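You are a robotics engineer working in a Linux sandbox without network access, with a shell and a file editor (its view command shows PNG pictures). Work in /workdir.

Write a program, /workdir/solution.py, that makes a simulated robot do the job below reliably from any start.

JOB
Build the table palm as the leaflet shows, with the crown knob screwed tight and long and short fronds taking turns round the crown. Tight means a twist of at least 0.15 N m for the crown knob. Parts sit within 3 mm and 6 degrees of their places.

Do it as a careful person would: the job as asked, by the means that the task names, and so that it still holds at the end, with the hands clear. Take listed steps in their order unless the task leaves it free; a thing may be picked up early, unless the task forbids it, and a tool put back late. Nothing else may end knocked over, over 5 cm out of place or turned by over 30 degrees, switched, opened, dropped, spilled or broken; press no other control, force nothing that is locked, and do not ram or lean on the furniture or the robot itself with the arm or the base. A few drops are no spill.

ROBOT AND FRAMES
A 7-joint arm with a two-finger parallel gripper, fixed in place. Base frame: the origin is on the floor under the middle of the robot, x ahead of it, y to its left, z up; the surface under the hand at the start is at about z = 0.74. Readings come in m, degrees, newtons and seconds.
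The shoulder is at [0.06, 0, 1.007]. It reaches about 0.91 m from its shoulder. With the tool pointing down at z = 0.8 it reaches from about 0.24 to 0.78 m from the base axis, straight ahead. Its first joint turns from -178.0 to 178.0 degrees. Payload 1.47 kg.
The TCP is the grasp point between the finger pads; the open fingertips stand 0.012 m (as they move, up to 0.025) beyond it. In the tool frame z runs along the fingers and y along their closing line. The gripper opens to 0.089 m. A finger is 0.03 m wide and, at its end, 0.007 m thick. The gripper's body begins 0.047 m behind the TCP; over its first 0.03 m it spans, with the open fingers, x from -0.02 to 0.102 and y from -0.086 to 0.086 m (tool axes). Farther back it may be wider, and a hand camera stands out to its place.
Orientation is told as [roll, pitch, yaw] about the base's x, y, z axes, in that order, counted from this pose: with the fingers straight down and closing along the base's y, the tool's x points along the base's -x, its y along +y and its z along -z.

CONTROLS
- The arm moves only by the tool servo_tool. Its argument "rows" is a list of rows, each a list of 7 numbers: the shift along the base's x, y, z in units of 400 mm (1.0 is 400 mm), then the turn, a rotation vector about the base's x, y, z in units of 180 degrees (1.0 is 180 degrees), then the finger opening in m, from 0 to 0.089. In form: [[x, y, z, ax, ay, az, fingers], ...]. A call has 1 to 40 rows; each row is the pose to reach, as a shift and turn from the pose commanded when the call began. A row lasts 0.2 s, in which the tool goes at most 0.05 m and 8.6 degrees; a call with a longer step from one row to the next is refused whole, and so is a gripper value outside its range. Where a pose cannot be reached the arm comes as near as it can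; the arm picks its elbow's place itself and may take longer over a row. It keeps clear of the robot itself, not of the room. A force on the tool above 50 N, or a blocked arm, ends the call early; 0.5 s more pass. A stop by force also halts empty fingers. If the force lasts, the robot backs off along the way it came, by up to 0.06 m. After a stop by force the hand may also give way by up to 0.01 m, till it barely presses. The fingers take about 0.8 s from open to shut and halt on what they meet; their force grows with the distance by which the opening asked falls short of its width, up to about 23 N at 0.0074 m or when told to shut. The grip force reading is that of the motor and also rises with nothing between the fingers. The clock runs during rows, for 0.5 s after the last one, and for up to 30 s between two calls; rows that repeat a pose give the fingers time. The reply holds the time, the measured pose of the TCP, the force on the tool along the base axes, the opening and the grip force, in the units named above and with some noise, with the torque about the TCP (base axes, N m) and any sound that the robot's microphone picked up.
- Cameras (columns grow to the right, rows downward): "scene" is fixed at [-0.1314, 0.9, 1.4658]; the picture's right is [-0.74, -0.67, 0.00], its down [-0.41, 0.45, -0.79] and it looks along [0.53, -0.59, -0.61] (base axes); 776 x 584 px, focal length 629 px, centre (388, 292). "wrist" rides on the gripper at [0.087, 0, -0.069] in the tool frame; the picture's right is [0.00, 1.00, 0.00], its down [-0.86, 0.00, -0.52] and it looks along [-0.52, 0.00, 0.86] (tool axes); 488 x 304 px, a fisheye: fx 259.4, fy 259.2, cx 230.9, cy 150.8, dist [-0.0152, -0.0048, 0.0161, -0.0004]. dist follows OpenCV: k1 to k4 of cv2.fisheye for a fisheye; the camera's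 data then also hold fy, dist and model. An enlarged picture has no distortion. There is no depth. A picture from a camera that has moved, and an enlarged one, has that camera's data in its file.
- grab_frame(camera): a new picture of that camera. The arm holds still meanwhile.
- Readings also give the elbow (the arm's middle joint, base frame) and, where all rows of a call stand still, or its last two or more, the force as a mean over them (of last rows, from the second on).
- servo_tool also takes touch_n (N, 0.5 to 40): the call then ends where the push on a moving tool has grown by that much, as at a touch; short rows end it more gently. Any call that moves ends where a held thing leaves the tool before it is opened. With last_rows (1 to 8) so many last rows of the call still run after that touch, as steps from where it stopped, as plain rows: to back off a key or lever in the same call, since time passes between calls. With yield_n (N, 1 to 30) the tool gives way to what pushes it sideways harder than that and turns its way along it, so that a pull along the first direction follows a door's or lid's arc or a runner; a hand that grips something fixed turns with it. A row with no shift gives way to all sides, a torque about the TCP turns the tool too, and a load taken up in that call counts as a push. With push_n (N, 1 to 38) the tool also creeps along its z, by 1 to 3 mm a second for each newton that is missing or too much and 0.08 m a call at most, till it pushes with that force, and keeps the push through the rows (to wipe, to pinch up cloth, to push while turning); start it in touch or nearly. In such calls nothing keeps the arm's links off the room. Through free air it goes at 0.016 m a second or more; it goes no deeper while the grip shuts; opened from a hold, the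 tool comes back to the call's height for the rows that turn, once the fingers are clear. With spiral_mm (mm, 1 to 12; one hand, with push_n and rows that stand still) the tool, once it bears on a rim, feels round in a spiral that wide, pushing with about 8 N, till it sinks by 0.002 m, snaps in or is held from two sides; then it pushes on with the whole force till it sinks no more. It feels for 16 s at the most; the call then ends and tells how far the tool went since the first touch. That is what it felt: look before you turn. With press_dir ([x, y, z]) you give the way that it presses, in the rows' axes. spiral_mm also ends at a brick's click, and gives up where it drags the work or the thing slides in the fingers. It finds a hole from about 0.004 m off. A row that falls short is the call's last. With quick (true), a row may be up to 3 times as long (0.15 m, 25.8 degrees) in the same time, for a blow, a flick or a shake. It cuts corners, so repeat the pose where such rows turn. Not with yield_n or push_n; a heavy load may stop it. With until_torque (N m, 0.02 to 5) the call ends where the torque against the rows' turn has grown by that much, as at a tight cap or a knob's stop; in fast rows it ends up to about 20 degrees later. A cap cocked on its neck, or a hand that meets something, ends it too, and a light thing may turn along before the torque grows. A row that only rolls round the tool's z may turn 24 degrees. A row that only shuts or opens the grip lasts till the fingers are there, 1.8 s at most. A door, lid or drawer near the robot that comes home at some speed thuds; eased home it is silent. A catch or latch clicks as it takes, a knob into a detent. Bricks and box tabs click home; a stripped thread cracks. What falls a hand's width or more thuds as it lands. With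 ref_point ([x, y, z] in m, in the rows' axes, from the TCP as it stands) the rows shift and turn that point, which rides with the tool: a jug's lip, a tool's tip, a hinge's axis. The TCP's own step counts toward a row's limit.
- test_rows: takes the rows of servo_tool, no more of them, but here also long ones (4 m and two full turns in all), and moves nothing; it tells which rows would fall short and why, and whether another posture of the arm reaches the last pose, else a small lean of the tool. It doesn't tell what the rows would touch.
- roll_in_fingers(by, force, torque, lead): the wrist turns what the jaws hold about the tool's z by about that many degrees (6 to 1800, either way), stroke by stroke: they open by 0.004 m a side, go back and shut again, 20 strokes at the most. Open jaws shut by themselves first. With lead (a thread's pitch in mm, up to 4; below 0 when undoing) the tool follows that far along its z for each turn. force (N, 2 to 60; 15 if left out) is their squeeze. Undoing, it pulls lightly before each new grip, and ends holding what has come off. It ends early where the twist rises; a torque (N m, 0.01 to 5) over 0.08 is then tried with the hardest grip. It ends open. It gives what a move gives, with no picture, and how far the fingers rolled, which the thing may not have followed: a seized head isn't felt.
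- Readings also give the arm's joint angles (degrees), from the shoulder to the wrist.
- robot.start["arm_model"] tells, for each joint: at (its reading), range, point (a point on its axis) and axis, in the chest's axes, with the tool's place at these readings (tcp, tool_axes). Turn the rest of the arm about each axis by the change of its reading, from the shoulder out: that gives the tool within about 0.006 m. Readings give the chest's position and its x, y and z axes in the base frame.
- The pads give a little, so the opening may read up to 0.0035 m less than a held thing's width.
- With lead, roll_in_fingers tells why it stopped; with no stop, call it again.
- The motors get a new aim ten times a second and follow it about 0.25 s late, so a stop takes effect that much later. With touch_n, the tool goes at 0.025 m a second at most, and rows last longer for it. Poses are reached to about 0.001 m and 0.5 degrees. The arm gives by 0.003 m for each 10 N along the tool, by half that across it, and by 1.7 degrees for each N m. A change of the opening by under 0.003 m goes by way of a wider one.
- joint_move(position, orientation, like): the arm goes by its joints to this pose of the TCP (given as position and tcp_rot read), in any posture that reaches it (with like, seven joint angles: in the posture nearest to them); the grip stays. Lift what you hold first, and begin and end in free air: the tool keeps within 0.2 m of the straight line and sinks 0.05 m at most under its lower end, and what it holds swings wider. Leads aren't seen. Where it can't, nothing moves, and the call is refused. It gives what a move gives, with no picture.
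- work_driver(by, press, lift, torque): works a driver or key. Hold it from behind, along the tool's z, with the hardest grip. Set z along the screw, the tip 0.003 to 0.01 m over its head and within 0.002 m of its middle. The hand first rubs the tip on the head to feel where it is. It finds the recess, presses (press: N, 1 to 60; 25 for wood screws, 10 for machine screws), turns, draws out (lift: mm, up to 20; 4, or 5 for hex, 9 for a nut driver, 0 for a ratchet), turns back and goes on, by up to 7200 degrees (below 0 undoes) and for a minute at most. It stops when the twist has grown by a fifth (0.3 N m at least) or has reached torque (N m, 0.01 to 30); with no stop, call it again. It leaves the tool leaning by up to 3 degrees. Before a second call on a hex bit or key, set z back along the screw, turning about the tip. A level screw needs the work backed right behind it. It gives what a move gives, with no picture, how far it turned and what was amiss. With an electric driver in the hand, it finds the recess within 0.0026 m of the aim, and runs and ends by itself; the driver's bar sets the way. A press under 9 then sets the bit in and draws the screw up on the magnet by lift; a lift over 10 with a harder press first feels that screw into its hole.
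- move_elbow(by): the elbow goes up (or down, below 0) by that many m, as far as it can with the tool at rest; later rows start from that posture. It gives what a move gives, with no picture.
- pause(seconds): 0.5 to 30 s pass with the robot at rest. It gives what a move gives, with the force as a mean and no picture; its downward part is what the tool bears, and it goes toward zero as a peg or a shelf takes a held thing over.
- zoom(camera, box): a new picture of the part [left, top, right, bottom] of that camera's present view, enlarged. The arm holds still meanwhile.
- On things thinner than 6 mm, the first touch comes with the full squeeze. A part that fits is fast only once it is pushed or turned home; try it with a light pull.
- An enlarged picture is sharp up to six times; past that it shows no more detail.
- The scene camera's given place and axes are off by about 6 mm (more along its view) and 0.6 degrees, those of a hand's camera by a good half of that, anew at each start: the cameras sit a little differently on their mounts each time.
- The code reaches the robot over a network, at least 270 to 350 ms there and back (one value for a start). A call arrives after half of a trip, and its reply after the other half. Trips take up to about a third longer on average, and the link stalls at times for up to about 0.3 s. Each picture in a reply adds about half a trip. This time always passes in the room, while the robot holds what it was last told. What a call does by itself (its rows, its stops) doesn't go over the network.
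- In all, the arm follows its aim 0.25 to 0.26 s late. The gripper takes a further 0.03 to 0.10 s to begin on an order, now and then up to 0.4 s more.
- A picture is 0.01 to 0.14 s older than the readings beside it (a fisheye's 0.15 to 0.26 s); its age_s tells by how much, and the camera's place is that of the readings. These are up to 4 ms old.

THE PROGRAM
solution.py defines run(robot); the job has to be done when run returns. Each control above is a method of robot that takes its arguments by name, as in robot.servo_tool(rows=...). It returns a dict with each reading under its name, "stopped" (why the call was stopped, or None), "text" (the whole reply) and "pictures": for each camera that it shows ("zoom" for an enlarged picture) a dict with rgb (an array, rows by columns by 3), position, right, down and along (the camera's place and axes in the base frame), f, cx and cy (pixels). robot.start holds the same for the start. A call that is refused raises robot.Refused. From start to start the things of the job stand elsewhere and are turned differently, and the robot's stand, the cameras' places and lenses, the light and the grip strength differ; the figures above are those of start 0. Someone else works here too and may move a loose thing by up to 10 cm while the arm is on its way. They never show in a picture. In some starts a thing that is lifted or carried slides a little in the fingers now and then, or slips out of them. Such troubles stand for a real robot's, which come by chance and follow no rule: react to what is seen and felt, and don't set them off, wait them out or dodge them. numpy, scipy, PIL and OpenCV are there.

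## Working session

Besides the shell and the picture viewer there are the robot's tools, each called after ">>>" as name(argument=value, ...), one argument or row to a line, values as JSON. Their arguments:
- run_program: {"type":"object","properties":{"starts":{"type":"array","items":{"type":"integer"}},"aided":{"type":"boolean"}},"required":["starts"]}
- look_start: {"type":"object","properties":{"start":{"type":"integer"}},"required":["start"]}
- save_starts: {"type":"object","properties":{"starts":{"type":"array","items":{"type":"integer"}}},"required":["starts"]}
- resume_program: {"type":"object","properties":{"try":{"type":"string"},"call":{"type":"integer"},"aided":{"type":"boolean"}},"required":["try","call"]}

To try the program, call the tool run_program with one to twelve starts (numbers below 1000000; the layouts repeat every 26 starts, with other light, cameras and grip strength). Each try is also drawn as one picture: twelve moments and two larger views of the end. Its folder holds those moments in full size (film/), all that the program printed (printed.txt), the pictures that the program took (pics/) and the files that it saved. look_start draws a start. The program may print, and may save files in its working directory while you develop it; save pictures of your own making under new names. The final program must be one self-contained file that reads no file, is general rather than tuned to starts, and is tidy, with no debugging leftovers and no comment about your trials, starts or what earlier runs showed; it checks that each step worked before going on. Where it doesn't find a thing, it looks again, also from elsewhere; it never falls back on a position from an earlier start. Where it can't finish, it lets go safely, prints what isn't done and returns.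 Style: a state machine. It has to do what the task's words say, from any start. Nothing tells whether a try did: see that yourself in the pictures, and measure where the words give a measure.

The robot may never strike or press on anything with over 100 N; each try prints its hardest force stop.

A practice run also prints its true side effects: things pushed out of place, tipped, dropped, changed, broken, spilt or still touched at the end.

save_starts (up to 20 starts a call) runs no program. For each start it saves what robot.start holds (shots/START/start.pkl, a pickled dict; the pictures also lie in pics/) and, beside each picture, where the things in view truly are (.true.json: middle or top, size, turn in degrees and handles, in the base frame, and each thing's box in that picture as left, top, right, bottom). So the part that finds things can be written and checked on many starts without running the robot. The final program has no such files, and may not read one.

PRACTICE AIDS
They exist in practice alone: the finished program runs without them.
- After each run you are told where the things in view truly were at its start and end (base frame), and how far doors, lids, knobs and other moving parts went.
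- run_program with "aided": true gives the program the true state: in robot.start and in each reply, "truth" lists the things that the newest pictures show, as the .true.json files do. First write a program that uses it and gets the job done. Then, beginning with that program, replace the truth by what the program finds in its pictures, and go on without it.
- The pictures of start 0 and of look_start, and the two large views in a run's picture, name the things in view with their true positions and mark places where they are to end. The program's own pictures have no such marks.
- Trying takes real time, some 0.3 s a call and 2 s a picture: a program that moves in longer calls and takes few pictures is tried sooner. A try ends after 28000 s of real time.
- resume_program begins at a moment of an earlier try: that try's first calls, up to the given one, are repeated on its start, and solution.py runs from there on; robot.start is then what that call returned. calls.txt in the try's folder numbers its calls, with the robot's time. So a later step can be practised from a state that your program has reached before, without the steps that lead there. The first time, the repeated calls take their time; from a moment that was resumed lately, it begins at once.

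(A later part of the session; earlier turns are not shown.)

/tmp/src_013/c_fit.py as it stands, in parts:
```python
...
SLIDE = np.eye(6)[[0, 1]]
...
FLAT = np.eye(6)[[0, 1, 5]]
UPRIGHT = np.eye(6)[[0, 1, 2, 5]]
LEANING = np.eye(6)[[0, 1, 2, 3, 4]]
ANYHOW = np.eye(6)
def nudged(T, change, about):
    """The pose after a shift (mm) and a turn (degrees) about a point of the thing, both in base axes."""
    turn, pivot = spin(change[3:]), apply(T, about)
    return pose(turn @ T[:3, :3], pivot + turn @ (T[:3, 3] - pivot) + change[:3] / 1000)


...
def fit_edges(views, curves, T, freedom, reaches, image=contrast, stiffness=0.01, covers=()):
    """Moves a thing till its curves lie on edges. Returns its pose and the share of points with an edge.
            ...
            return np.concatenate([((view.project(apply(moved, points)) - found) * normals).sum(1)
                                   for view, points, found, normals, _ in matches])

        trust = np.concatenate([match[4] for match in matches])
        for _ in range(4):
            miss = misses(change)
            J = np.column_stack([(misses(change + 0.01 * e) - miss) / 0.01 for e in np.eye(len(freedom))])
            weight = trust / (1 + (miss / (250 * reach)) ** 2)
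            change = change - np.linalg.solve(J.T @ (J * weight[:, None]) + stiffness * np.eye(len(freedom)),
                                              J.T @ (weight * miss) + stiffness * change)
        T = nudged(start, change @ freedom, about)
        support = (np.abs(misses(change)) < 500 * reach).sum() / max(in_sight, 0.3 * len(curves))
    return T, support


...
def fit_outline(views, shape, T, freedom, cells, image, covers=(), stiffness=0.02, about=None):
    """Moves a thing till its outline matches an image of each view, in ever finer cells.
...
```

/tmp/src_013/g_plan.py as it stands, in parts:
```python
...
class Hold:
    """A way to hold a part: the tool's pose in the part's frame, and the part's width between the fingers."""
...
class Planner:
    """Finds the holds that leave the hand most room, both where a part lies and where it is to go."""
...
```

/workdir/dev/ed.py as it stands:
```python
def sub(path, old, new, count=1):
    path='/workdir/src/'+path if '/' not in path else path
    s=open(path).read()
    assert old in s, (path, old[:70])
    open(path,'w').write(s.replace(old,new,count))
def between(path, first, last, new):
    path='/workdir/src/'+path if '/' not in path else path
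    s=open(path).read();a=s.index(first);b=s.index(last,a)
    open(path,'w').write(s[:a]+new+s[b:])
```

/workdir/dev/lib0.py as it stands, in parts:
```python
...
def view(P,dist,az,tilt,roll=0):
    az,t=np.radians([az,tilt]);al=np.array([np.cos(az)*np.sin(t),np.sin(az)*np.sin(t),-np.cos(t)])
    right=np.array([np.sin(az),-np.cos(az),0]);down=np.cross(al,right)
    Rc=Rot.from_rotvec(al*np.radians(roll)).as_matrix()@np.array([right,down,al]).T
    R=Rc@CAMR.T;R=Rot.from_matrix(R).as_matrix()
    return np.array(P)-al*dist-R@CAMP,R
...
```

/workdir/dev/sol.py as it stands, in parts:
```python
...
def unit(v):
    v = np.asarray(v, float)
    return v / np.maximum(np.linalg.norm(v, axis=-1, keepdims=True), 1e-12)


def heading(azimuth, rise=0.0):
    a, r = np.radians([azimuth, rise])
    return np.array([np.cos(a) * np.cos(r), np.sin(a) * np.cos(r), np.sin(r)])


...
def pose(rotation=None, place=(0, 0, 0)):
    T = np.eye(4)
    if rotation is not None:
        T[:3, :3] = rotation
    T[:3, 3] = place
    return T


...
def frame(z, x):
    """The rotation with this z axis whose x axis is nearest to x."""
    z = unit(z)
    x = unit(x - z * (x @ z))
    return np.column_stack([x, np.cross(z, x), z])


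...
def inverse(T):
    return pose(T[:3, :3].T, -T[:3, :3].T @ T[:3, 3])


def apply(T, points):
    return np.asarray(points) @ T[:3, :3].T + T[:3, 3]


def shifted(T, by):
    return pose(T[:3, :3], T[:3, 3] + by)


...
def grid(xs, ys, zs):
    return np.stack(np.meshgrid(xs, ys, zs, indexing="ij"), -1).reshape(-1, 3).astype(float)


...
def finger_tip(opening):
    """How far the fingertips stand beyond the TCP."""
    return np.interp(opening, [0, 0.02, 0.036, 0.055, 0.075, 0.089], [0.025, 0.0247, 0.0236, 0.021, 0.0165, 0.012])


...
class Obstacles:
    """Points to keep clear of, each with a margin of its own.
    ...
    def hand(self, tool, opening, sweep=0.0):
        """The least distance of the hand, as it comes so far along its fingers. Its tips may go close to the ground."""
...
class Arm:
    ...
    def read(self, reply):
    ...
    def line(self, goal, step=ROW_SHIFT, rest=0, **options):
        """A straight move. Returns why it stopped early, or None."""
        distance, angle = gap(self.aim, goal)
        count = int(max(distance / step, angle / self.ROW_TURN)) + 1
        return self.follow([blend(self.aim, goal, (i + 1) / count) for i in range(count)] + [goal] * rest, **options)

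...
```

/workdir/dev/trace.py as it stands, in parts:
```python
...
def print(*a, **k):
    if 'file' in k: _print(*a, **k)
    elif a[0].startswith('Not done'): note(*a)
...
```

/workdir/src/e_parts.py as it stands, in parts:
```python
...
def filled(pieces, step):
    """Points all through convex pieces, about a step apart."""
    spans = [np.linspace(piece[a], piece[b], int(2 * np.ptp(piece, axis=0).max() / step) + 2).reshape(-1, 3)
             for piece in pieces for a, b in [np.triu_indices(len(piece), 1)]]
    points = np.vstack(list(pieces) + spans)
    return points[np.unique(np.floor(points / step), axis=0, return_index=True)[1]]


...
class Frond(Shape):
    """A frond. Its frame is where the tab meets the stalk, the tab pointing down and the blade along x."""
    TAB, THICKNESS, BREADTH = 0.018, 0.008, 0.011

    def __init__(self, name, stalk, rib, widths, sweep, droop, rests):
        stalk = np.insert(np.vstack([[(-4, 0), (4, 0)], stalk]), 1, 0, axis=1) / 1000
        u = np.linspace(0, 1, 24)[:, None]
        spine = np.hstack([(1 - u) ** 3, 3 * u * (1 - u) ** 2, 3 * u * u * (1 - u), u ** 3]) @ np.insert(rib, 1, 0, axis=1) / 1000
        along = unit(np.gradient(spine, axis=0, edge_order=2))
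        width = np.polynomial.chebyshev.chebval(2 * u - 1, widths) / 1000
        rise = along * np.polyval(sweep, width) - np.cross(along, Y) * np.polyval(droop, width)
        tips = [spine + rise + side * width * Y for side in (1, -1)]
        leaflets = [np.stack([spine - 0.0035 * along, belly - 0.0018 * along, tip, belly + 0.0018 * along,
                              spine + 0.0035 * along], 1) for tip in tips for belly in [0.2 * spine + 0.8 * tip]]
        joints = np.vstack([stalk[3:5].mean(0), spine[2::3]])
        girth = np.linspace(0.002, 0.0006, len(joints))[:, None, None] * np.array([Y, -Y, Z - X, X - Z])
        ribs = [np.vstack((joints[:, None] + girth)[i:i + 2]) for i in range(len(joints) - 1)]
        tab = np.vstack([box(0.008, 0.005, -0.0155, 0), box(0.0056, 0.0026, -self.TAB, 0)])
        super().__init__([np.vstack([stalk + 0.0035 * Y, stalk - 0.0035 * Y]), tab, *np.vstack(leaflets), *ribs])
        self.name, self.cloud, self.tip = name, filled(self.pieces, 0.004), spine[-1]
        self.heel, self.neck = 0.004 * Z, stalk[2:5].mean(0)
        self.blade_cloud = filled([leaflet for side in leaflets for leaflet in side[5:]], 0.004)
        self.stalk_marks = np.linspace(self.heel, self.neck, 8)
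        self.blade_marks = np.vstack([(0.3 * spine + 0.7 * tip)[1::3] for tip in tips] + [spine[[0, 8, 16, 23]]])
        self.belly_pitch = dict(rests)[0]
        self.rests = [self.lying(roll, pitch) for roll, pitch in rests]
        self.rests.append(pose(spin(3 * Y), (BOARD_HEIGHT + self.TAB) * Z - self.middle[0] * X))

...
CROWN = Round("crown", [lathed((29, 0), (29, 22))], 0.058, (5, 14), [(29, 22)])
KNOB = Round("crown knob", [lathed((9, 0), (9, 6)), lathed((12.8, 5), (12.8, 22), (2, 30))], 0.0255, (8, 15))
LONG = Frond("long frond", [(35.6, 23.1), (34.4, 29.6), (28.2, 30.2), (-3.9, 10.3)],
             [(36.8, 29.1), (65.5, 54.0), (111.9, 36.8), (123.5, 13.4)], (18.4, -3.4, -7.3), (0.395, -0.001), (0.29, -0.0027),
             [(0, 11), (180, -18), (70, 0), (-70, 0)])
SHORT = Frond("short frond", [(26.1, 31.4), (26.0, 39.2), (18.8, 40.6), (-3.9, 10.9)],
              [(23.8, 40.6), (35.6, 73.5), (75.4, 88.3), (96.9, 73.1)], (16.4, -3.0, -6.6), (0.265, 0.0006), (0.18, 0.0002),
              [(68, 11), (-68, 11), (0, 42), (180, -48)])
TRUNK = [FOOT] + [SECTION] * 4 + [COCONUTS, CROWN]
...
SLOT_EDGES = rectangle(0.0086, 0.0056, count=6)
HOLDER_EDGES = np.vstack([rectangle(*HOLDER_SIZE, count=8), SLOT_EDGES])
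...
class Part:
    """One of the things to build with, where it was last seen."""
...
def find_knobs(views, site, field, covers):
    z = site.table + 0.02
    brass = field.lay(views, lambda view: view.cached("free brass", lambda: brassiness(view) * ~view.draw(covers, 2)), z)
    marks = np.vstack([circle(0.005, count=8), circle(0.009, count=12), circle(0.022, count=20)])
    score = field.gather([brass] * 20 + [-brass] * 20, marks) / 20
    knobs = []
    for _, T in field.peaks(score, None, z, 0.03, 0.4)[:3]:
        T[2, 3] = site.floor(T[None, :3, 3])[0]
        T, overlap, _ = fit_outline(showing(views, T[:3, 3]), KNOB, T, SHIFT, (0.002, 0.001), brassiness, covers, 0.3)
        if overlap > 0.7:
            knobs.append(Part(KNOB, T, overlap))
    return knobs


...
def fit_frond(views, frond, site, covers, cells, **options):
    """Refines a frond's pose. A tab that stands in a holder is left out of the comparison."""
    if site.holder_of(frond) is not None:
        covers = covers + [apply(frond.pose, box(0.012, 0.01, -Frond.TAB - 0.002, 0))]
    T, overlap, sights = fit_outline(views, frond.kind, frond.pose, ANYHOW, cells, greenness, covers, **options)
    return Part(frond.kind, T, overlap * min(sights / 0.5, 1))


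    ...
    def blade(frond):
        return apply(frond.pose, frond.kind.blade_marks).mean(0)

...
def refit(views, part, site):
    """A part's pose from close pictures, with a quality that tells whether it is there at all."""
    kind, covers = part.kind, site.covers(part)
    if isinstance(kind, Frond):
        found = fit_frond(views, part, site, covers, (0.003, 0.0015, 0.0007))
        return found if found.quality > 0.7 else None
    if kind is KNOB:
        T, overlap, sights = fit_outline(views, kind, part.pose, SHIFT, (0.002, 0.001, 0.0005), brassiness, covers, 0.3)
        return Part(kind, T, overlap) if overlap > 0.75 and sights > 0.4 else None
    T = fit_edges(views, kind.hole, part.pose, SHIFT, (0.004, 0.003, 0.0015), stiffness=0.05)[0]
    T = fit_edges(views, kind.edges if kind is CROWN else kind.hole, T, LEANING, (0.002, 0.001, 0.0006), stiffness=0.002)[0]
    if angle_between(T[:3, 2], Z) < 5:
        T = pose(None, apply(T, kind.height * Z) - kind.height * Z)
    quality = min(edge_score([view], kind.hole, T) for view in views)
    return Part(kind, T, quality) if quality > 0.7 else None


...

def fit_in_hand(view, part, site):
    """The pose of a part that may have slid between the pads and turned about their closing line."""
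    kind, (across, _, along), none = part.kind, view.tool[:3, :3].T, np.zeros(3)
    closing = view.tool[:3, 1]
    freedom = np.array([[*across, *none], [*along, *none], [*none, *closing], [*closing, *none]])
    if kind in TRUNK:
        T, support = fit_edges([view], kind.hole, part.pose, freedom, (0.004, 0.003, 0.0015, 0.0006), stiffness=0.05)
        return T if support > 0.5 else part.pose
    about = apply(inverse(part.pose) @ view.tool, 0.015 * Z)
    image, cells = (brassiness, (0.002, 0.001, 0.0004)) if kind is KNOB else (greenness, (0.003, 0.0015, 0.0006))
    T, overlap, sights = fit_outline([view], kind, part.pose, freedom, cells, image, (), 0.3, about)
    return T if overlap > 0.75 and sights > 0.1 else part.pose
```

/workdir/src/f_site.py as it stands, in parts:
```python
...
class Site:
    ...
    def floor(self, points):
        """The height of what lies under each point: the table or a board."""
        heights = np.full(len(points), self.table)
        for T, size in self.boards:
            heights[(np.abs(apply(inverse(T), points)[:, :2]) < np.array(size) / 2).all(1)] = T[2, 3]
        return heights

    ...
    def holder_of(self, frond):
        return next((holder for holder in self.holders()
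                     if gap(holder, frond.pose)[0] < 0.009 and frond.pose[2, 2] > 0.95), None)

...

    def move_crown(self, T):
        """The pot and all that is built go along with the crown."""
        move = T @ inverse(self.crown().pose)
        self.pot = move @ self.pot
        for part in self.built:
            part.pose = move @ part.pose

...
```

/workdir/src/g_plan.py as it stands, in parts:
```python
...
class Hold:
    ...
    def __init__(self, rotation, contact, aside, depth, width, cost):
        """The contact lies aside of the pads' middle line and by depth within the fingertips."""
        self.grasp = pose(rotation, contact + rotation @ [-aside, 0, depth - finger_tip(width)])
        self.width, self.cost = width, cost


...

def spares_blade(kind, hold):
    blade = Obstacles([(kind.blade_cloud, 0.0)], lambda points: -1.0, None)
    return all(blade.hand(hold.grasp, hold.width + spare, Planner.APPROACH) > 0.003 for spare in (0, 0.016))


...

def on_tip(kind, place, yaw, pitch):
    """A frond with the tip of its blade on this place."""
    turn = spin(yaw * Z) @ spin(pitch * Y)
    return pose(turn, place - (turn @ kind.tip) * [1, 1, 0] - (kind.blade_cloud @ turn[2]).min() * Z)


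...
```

```bash
cd /workdir; export OMP_NUM_THREADS=1; cat > /tmp/e2.py <<'E'
from ed import *
# ---- fitting
sub('c_fit.py','UPRIGHT = np.eye(6)[[0, 1, 2, 5]]\n','')
# ---- parts
sub('e_parts.py','TAB, THICKNESS, BREADTH = 0.018, 0.008, 0.011','TAB, THICKNESS, BREADTH = 0.018, 0.008, 0.0125')
sub('e_parts.py','sweep, droop, rests):','sweep, droop, margin, rests):')
sub('e_parts.py','''        self.blade_cloud = filled([leaflet for side in leaflets for leaflet in side[5:]], 0.004)
''','''        self.blade_cloud = filled(np.vstack(leaflets), 0.004)
        self.blade = Obstacles([(filled([side[0] for side in leaflets], 0.002), 0.0025),
                                (filled(np.vstack([side[1:] for side in leaflets]), 0.003), margin)], lambda points: -1.0, None)
''')
sub('e_parts.py','''(0.29, -0.0027),
             [(0, 11)''','''(0.29, -0.0027),
             0.0055, [(0, 11)''')
sub('e_parts.py','''(0.18, 0.0002),
              [(68, 11)''','''(0.18, 0.0002),
              0.003, [(68, 11)''')
sub('e_parts.py','''        found = fit_frond(views, part, site, covers, (0.003, 0.0015, 0.0007))
        return found if found.quality > 0.7 else None
''','''        found = fit_frond(views, part, site, covers, (0.003, 0.0015, 0.0007))
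        if site.holder_of(found) is not None:
            roll = np.degrees(np.arcsin(found.pose[2, 1])) * unit(np.cross(found.pose[:3, 1], Z))
            found.pose = nudged(found.pose, np.r_[0, 0, 0, -roll], np.zeros(3))
        return found if found.quality > 0.7 else None
''')
sub('e_parts.py','''        return Part(kind, T, overlap) if overlap > 0.75 and sights > 0.4 else None
''','''        T[2, 3] = site.floor(T[None, :3, 3])[0]
        return Part(kind, T, overlap) if overlap > 0.75 and sights > 0.4 else None
''')
s=open('/workdir/src/e_parts.py').read();a=s.index('def fit_in_hand')
open('/workdir/src/e_parts.py','w').write(s[:a]+'''def fit_holder(views, holder, site):
    """The pose of an empty holder from close pictures, or None."""
    covers = [body for part in site.loose for body in part.bodies]
    T = fit_edges(views, HOLDER_EDGES, holder, SLIDE, (0.004, 0.003, 0.002), covers=covers)[0]
    T, support = fit_edges(views, SLOT_EDGES, T, SLIDE, (0.0015, 0.001), covers=covers)
    return T if support > 0.6 else None


def fit_in_hand(view, part, site):
    """The pose of a part that may have slid down between the pads and turned about their closing line.

    One picture hardly tells how far a frond has sunk, so its pose changes only on clear evidence, and its tab never sinks.
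    """
    kind, closing, none = part.kind, view.tool[:3, 1], np.zeros(3)
    down = unit(closing * closing[2] - Z)
    freedom = np.array([[*closing, *none], [*np.cross(closing, down), *none], [*down, *none], [*none, *closing]])
    if kind is KNOB:
        return part.pose
    if kind in TRUNK:
        T, support = fit_edges([view], kind.hole, part.pose, freedom, (0.004, 0.003, 0.0015, 0.0006),
                               stiffness=np.array([0.05, 0.5, 0.01, 0.05]))
        return T if support > 0.5 else part.pose
    covers = [body for other in site.loose + site.built if other.kind in (CROWN, LONG, SHORT) for body in other.bodies]
    about, cells = apply(inverse(part.pose) @ view.tool, 0.012 * Z), (0.004, 0.003, 0.0015, 0.001)
    unmoved = fit_outline([view], kind, part.pose, freedom[:1], cells, greenness, covers)[1]
    T, overlap, _ = fit_outline([view], kind, part.pose, freedom, cells, greenness, covers, np.array([0.3, 1, 0.3, 0.1]), about)
    if overlap < max(unmoved + 0.13, 0.75):
        return part.pose
    return shifted(T, max(apply(part.pose, -Frond.TAB * Z)[2] - apply(T, -Frond.TAB * Z)[2], 0) * Z)
''')
# ---- site
sub('f_site.py','''    def move_crown(self''','''    def move_rack(self, by):
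        self.rack[:3, 3] += by

    def move_crown(self''')
# ---- holds
between('g_plan.py','def spares_blade','def on_tip','''def sparing(kind, holds):
    """The holds in which the fingers keep off the blade, dearer the closer they come to it."""
    for hold in holds:
        room = min(kind.blade.hand(hold.grasp, hold.width + spare, Planner.APPROACH) for spare in (0, 0.016))
        hold.cost += 6 * max(1 - room / 0.004, 0) ** 2 if room > 0 else np.inf
    return [hold for hold in holds if hold.cost < np.inf]


@functools.lru_cache(None)
def flank_holds(kind):
    """On the two flanks of a frond's stalk, from any side, and best with the camera on the side of the blade."""
    holds, stalk = [], np.linspace(kind.heel, kind.neck, 40)
    places = np.arange(-0.005, 0.027, 0.0035)
    for lean, camera, tips in itertools.product(range(-180, 180, 10), (1, -1), grid(places, [0], places)):
        hold = Hold(frame(heading(0, lean - 90), camera * heading(0, lean)), tips, 0, 0, Frond.THICKNESS, 0.0)
        x, _, z = apply(inverse(hold.grasp), stalk).T
        depth = finger_tip(hold.width) - z
        covered = (np.abs(x) < 0.013) & (depth > 0.001)
        length = covered.mean() * np.linalg.norm(kind.neck - kind.heel)
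        if length > 0.012 and 0.004 < depth[covered].mean() < 0.018 and abs(x[covered].mean()) < 0.008:
            hold.pivot = stalk[covered].mean(0)
            hold.cost = 600 * max(0.022 - length, 0) + 80 * np.linalg.norm(hold.pivot) + 1.5 * (camera < 0)
            holds.append(hold)
    return sparing(kind, holds)


@functools.lru_cache(None)
def edge_holds(kind):
    """On the back and the belly of a frond's stalk, for a frond that lies on its side."""
    holds, along = [], unit(kind.neck - kind.heel)
    for side, camera, lean, share, aside, depth in itertools.product(
            (1, -1), (1, -1), range(0, 61, 10), (0.35, 0.5, 0.65), (-0.008, -0.004, 0, 0.004, 0.008), (0.002, 0.005, 0.008)):
        _, cosine, sine = heading(90, lean)
        rotation = frame(-cosine * side * Y - sine * along, camera * (cosine * along - sine * side * Y))
        holds.append(Hold(rotation, kind.heel + share * (kind.neck - kind.heel), aside, depth, Frond.BREADTH,
                          8 + 500 * (0.008 - depth) + 200 * abs(aside)))
    return sparing(kind, holds)


''')
sub('g_plan.py','''        self.width, self.cost = width, cost
''','''        self.pivot, self.width, self.cost = contact, width, cost
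''')
E
PYTHONPATH=dev python /tmp/e2.py; sed -i 's/stiffness \* np.eye(len(freedom))/stiffness * np.eye(len(freedom))/' src/c_fit.py; python dev/build.py; cd dev; cat > r9.py <<'E'
from off import *
for k in (LONG,SHORT):
    t=time.time();H=flank_holds(k);print(k.name,len(H),len(edge_holds(k)),time.time()-t)
    L=lambda h:round(np.degrees(np.arctan2(h.grasp[0,2],-h.grasp[2,2])))
    o=[]
    for l in range(-180,180,10):
        c=[h for h in H if L(h)==l or (l==-180 and L(h)==180)]
        if c: h=min(c,key=lambda h:h.cost);tip=apply(h.grasp,finger_tip(h.width)*Z)*1000;o.append(f'{l}:n{len(c)} c{h.cost:.1f} ({tip[0]:.0f},{tip[2]:.0f})')
    print(' | '.join(o))
E
python r9.py; (python t11.py 0 1 2 3 4 5 > a.txt & python t11.py 6 8 9 10 11 12 > b.txt; wait); cat a.txt b.txt | cut -c1-150
```

```text
2101 lines
long frond 1385 628 3.9419260025024414
-180:n64 c1.1 (6,20) | -170:n60 c1.1 (6,16) | -160:n54 c1.1 (2,23) | -150:n52 c1.1 (2,20) | -140:n27 c1.1 (-1,20) | -130:n28 c1.1 (-5,20) | -120:n9 c4.4 (-5,9) | -30:n5 c2.6 (-1,6) | -20:n24 c1.1 (-1,2) | -10:n42 c1.1 (2,2) | 0:n56 c1.1 (6,-5) | 10:n60 c1.1 (9,-5) | 20:n56 c1.1 (12,-5) | 30:n56 c1.1 (16,-5) | 40:n56 c1.1 (16,-2) | 50:n54 c1.1 (16,2) | 60:n60 c1.1 (12,6) | 70:n68 c1.1 (16,9) | 80:n60 c1.2 (20,12) | 90:n54 c1.1 (20,6) | 100:n52 c1.1 (20,12) | 110:n54 c1.1 (20,16) | 120:n52 c1.1 (16,23) | 130:n54 c1.1 (23,12) | 140:n58 c1.1 (12,23) | 150:n52 c1.1 (9,23) | 160:n56 c1.1 (16,20) | 170:n62 c1.1 (9,20)
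short frond 1342 890 4.730560064315796
-180:n40 c1.2 (2,23) | -170:n50 c1.2 (6,23) | -160:n50 c1.2 (-1,23) | -150:n46 c1.2 (-1,23) | -140:n40 c1.2 (-5,23) | -130:n38 c1.2 (2,16) | -120:n42 c1.2 (-2,16) | -110:n40 c1.2 (-5,16) | -100:n31 c1.2 (-5,12) | -90:n34 c2.0 (2,16) | -80:n3 c7.2 (6,12) | -10:n1 c5.9 (-2,2) | 0:n23 c1.3 (2,2) | 10:n42 c1.2 (6,-5) | 20:n54 c1.2 (9,-5) | 30:n56 c1.2 (9,6) | 40:n58 c1.2 (12,2) | 50:n58 c1.2 (9,9) | 60:n60 c1.2 (9,9) | 70:n56 c1.2 (12,9) | 80:n62 c1.2 (12,9) | 90:n68 c1.2 (16,9) | 100:n62 c1.2 (16,12) | 110:n58 c1.2 (16,16) | 120:n52 c1.2 (16,20) | 130:n48 c1.2 (16,20) | 140:n50 c1.2 (9,26) | 150:n42 c1.2 (9,26) | 160:n38 c1.2 (6,26) | 170:n40 c1.2 (12,23)
0 28s long  r0.54 up-0.9 NONE park NONE move c4 tilt6/6 o16 tip(9,0,16) camin zx-0.3
   long  r0.30 H c8 tilt4/0 o16 tip(12,0,9) camout zx0.0
   long  r0.32 H c6 tilt4/0 o16 tip(12,0,9) camout zx0.0
   long  r0.29 H c10 tilt6/0 o16 tip(12,0,9) camout zx0.0
   short r0.27 up0.4 NONE park NONE move c24 tilt26/26 o9 tip(18,-2,29) camin zx-0.0
   short r0.47 up0.3 NONE park c18 tilt25/66 o16 tip(13,0,22) camout zx-0.3 move c14 tilt18/18 o16 tip(13,-4,22) camin zx-0.1
   short r0.42 H c21 tilt16/20 o16 tip(12,0,16) camout zx0.3
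   short r0.27 H c27 tilt4/0 o16 tip(6,0,12) camout zx0.0
1 19s long  r0.39 up1.0 c6 tilt14/0 o16 tip(12,0,6) camout zx0.0
   long  r0.58 up1.0 c6 tilt3/10 o16 tip(16,0,9) camout zx0.2
   long  r0.41 H c6 tilt6/10 o16 tip(16,0,9) camout zx0.2
   long  r0.44 H c8 tilt6/10 o16 tip(16,0,9) camin zx0.2
   short r0.52 H c18 tilt26/30 o16 tip(16,0,13) camout zx0.5
   short r0.50 H c21 tilt15/20 o16 tip(12,0,16) camout zx0.3
   short r0.37 H c21 tilt6/10 o16 tip(9,0,16) camout zx0.2
   short r0.51 H c22 tilt6/10 o16 tip(9,0,16) camout zx0.2
2 26s crown r0.21 up1.0 NONE park  move c4 tilt20/20 o16
   long  r0.43 up1.0 c5 tilt2/10 o16 tip(16,0,9) camout zx0.2
   long  r0.60 up-1.0 NONE park NONE move c5 tilt11/11 o16 tip(6,0,16) camout zx-0.2
   long  r0.30 H c7 tilt5/0 o16 tip(12,0,9) camout zx0.0
   long  r0.36 H c8 tilt6/10 o16 tip(16,0,9) camin zx0.2
   short r0.33 up0.3 NONE park c17 tilt29/66 o16 tip(12,-2,21) camout zx-0.3 move c13 tilt37/37 o16 tip(5,-1,11) camout zx-0.4
   short r0.45 H c21 tilt15/20 o16 tip(12,0,16) camout zx0.3
   short r0.47 H c21 tilt5/10 o16 tip(9,0,16) camout zx0.2
   short r0.32 H c22 tilt5/0 o16 tip(6,0,12) camout zx0.0
3 19s long  r0.39 H c6 tilt4/0 o16 tip(12,0,6) camout zx0.0
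   long  r0.55 H c6 tilt7/10 o16 tip(16,0,9) camout zx0.2
   long  r0.36 H c6 tilt4/0 o16 tip(12,0,9) camout zx0.0
   long  r0.42 H c7 tilt3/0 o16 tip(12,0,9) camout zx0.0
   short r0.35 up0.4 NONE park c17 tilt32/66 o16 tip(13,0,22) camout zx-0.3 move c17 tilt28/28 o16 tip(13,-1,22) camout zx-0.2
   short r0.51 H c21 tilt16/20 o16 tip(12,0,16) camout zx0.3
   short r0.36 H c21 tilt6/10 o16 tip(9,0,16) camout zx0.2
   short r0.49 H c21 tilt6/10 o16 tip(9,0,16) camout zx0.2
4 21s long  r0.59 up1.0 c5 tilt23/10 o16 tip(9,0,6) camout zx-0.2
   long  r0.42 H c6 tilt6/10 o16 tip(16,0,9) camout zx0.2
   long  r0.30 H c7 tilt15/10 o16 tip(9,0,6) camout zx-0.2
   long  r0.37 H c8 tilt8/10 o16 tip(16,0,9) camin zx0.2
   short r0.67 up0.4 NONE park c17 tilt40/58 o16 tip(11,4,19) camin zx-0.4 move c16 tilt28/28 o16 tip(12,-2,20) camin zx-0.1
   short r0.46 up0.2 NONE park c20 tilt45/51 o16 tip(11,5,20) camin zx-0.4 move c19 tilt35/35 o16 tip(11,4,19) camout zx-0.4
   short r0.44 H c21 tilt15/20 o16 tip(12,0,16) camout zx0.3
   short r0.42 H c22 tilt16/20 o16 tip(12,0,16) camout zx0.3
5 20s long  r0.47 up1.0 c5 tilt20/10 o16 tip(9,0,6) camout zx-0.2
   long  r0.56 up1.0 c5 tilt1/10 o16 tip(16,0,9) camout zx0.2
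   long  r0.23 up1.0 c10 tilt21/10 o16 tip(9,0,6) camin zx-0.2
   long  r0.38 H c6 tilt7/10 o16 tip(16,0,9) camout zx0.2
   short r0.48 H c18 tilt25/30 o16 tip(16,0,13) camout zx0.5
   short r0.42 H c21 tilt16/20 o16 tip(12,0,16) camout zx0.3
   short r0.45 H c22 tilt6/10 o16 tip(9,0,16) camout zx0.2
   short r0.33 H c23 tilt5/0 o16 tip(6,0,12) camout zx0.0
6 35s long  r0.27 up1.0 c5 tilt21/10 o16 tip(9,0,6) camout zx-0.2
   long  r0.60 up1.0 c6 tilt10/0 o16 tip(12,0,6) camin zx0.0
   long  r0.45 up-0.9 NONE park NONE move c5 tilt8/8 o16 tip(9,0,16) camin zx-0.3
   long  r0.35 H c6 tilt5/0 o16 tip(12,0,9) camout zx0.0
   short r0.37 up0.4 NONE park c22 tilt45/51 o9 tip(11,5,20) camin zx-0.4 move c22 tilt45/45 o9 tip(11,5,20) camin zx-0.4
   short r0.63 up0.4 NONE park NONE move c17 tilt28/28 o16 tip(12,-2,20) camin zx-0.1
   short r0.47 H c21 tilt16/20 o16 tip(12,0,16) camout zx0.3
   short r0.47 H c32 tilt26/30 o16 tip(12,0,19) camout zx0.5
8 18s long  r0.53 up1.0 c6 tilt13/0 o16 tip(12,0,6) camout zx0.0
   long  r0.32 up1.0 c5 tilt14/0 o16 tip(12,0,6) camout zx0.0
   long  r0.30 H c8 tilt15/10 o16 tip(9,0,6) camout zx-0.2
   long  r0.28 H c10 tilt5/0 o16 tip(12,0,9) camout zx0.0
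   short r0.36 up0.5 NONE park c23 tilt42/58 o9 tip(11,4,19) camin zx-0.4 move c19 tilt32/32 o16 tip(13,-1,22) camin zx-0.1
   short r0.40 H c21 tilt6/10 o16 tip(9,0,16) camout zx0.2
   short r0.41 H c21 tilt16/20 o16 tip(12,0,16) camout zx0.3
   short r0.26 H c32 tilt4/0 o16 tip(6,0,12) camout zx0.0
9 20s long  r0.40 up-0.9 NONE park NONE move c5 tilt7/7 o16 tip(6,0,16) camout zx-0.3
   long  r0.55 up1.0 c6 tilt9/10 o16 tip(16,0,9) camin zx0.2
   long  r0.39 H c6 tilt5/10 o16 tip(16,0,9) camout zx0.2
   long  r0.39 H c9 tilt4/0 o16 tip(12,0,9) camout zx0.0
   short r0.32 up0.4 NONE park c19 tilt29/66 o16 tip(11,2,19) camout zx-0.3 move c15 tilt24/24 o16 tip(11,-2,20) camout zx-0.2
   short r0.37 H c21 tilt6/10 o16 tip(9,0,16) camout zx0.2
   short r0.51 H c21 tilt6/10 o16 tip(9,0,16) camout zx0.2
   short r0.52 H c22 tilt6/10 o16 tip(9,0,16) camout zx0.2
10 19s long  r0.47 up1.0 c5 tilt3/10 o16 tip(16,0,9) camout zx0.2
   long  r0.60 up-1.0 NONE park NONE move c6 tilt11/11 o16 tip(9,0,16) camin zx-0.3
   long  r0.36 H c6 tilt4/0 o16 tip(12,0,9) camout zx0.0
   long  r0.32 H c8 tilt4/0 o16 tip(12,0,9) camout zx0.0
   short r0.24 up0.6 NONE park NONE move NONE
   short r0.48 H c21 tilt26/30 o16 tip(16,0,13) camout zx0.5
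   short r0.32 H c22 tilt4/0 o16 tip(6,0,12) camout zx0.0
   short r0.46 H c21 tilt16/20 o16 tip(12,0,16) camout zx0.3
11 20s long  r0.29 up1.0 c6 tilt3/10 o16 tip(16,0,9) camout zx0.2
   long  r0.31 up1.0 c7 tilt3/10 o16 tip(16,0,9) camout zx0.2
   long  r0.42 up1.0 c6 tilt2/10 o16 tip(16,0,9) camout zx0.2
   long  r0.54 up1.0 c34 tilt27/40 o9 tip(23,0,9) camout zx0.6
   short r0.59 up0.4 NONE park c21 tilt31/66 o16 tip(11,2,19) camout zx-0.3 move c16 tilt25/25 o16 tip(12,-2,20) camin zx-0.1
   short r0.21 up0.4 NONE park c20 tilt34/66 o16 tip(13,0,22) camout zx-0.3 move c17 tilt30/30 o16 tip(13,-1,22) camout zx-0.2
   short r0.48 H c21 tilt14/20 o16 tip(12,0,16) camout zx0.3
   short r0.46 H c22 tilt6/10 o16 tip(9,0,16) camout zx0.2
12 22s long  r0.31 up1.0 c5 tilt13/0 o16 tip(12,0,6) camout zx0.0
   long  r0.56 up1.0 c5 tilt3/10 o16 tip(16,0,9) camout zx0.2
   long  r0.36 H c6 tilt4/0 o16 tip(12,0,9) camout zx0.0
   long  r0.34 H c7 tilt4/0 o16 tip(12,0,9) camout zx0.0
   short r0.43 up0.3 NONE park c18 tilt26/66 o16 tip(13,0,22) camout zx-0.3 move c14 tilt17/17 o16 tip(11,-5,20) camout zx-0.1
   short r0.45 H c21 tilt16/20 o16 tip(12,0,16) camout zx0.3
   short r0.45 H NONE park c23 tilt26/30 o16 tip(16,0,13) camin zx0.5 move c17 tilt26/26 o16 tip(9,0,6) camout zx0.5
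   short r0.31 H c23 tilt5/0 o16 tip(6,0,12) camout zx0.0
```

```bash
cd /workdir; grep -h "planted" runs/014_start*/notes.txt | cut -c1-120; grep -h "press 10" runs/014_start*/notes.txt | awk '{print $10,$11,$12}' | tr '\n' ' '; sed -n 1,400p runs/014_start3/calls.log | grep -m3 "mean\|pause" | cut -c1-200
```

```text
[601 v120]    planted q0.96 [ 0.6 -0.6  2.6] [ 0.1  3.6 -0. ]  | truth d[-1.6 -0.3  2.7] yaw5 tilt3
[650 v127]    planted q0.96 [ 1.6 -0.3  1.3] [-0.6  3.4 -0.8]  | truth d[-0.6 -0.9  2.7] yaw95 tilt3
[727 v134]    planted q0.95 [ 0.9 -0.3  2.4] [-0.6  3.4 -0.3]  | truth d[ 0.6 -0.7  2.7] yaw-175 tilt3
[765 v141]    planted q0.95 [ 1.1 -0.9  1.7] [-0.1  3.3 -0.4]  | truth d[0.6 0.3 2.7] yaw-85 tilt3
[488 v96]    planted q0.95 [1.6 0.5 0.5] [-0.3  3.3 -0.1]  | truth d[ 1.4 -1.8  2.3] yaw112 tilt3
[529 v103]    planted q0.95 [ 1.2 -0.2  1.4] [-0.5  3.2 -0.1]  | truth d[0.3 0.4 2.3] yaw-68 tilt3
[577 v110]    planted q0.95 [1.2 0.2 1.8] [ 1.2  3.2 -0. ]  | truth d[-1.  -0.9  2.3] yaw22 tilt3
[638 v120]    planted q0.95 [ 1.2 -0.1  1.5] [-1.6  3.1  0.3]  | truth d[1.6 0.  2.3] yaw-157 tilt3
[726 v139]    planted q0.96 [ 0.5 -0.   2. ] [0.4 3.5 0.5]  | truth d[1.  1.4 2. ] yaw-113 tilt3
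[509 v103]    planted q0.96 [1.2 0.  1.4] [-0.7  3.4  0.2]  | truth d[-1.5 -1.5  2.6] yaw7 tilt3
[549 v110]    planted q0.96 [1.3 0.  1.6] [-0.2  3.5 -0.3]  | truth d[ 0.8 -1.1  2.6] yaw97 tilt3
[590 v117]    planted q0.96 [1.1 0.2 1.5] [-0.   3.3  0.4]  | truth d[0.6 1.  2.6] yaw-83 tilt3
[669 v127]    planted q0.95 [1.2 0.2 1.2] [0.2 3.3 0.2]  | truth d[0.  0.7 2.6] yaw-174 tilt3
[740 v137]    planted q0.97 [1.  0.2 2.4] [-0.2  3.9 -0.8]  | truth d[-1.5 -1.2  2.2] yaw51 tilt3
[786 v144]    planted q0.97 [ 0.2 -0.3  1.4] [-0.6  3.8 -0.3]  | truth d[ 1.2 -1.5  2.2] yaw142 tilt3
[883 v163]    planted q0.96 [0.8 0.2 1.2] [0.2 3.6 0.1]  | truth d[-1.3  1.5  2.2] yaw-39 tilt3
[1043 v194]    planted q0.97 [ 0.2 -0.2  1. ] [0.4 3.6 0.5]  | truth d[0.4 1.2 2.2] yaw-128 tilt3
[492 v111]    planted q0.95 [ 1.1 -0.1  1.9] [ 0.2  3.5 -0.1]  | truth d[-0.5  0.1  2.3] yaw-8 tilt3
[561 v121]    planted q0.96 [ 1.1 -0.   1.8] [-1.2  3.6  0. ]  | truth d[ 1.2 -0.2  2.3] yaw172 tilt3
[597 v128]    planted q0.96 [ 1.  -0.1  1.3] [-0.5  3.5 -0.4]  | truth d[ 0.2 -0.9  2.3] yaw82 tilt3
[634 v135]    planted q0.12 [14.4 -7.4 10.2] [-12.3  26.9  12.1]  | truth d[-92.6 -68.    2.3] yaw-8 tilt3
[452 v103]    planted q0.96 [ 1.  -0.   1.8] [-0.5  3.4 -0.1]  | truth d[0.1 0.8 2.2] yaw-74 tilt3
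[536 v113]    planted q0.96 [1.2 0.2 1.7] [ 0.6  3.5 -0.1]  | truth d[ 0.1 -1.9  2.2] yaw106 tilt3
[596 v120]    planted q0.95 [1.  0.3 2. ] [0.3 3.3 0.4]  | truth d[-0.5 -0.1  2.2] yaw16 tilt3
[660 v127]    planted q0.96 [ 1.1 -0.3  1.7] [ 1.2  3.2 -0.5]  | truth d[ 1.7 -0.1  2.2] yaw-164 tilt3
950.3] off [0.1 950. ] off 951. ] off 947.1] off [-0.2 951.7] off [0. 947.1] off [0.1 947.1] off [ 952.6] off [ 952.1] off [0.1 951.3] off [-0.2 951. ] off 950.3] off [0.2 950.6] off [0. 949.5] off [0.1 951.1] off [-0.3 949.6] off [0.1 949.7] off [-0.1 954.8] off [ 952. ] off 947.9] off [-0.1 958.8] off [ 947.6] off [ 949.9] off [0. 949. ] off 951.7] off [0. 
```

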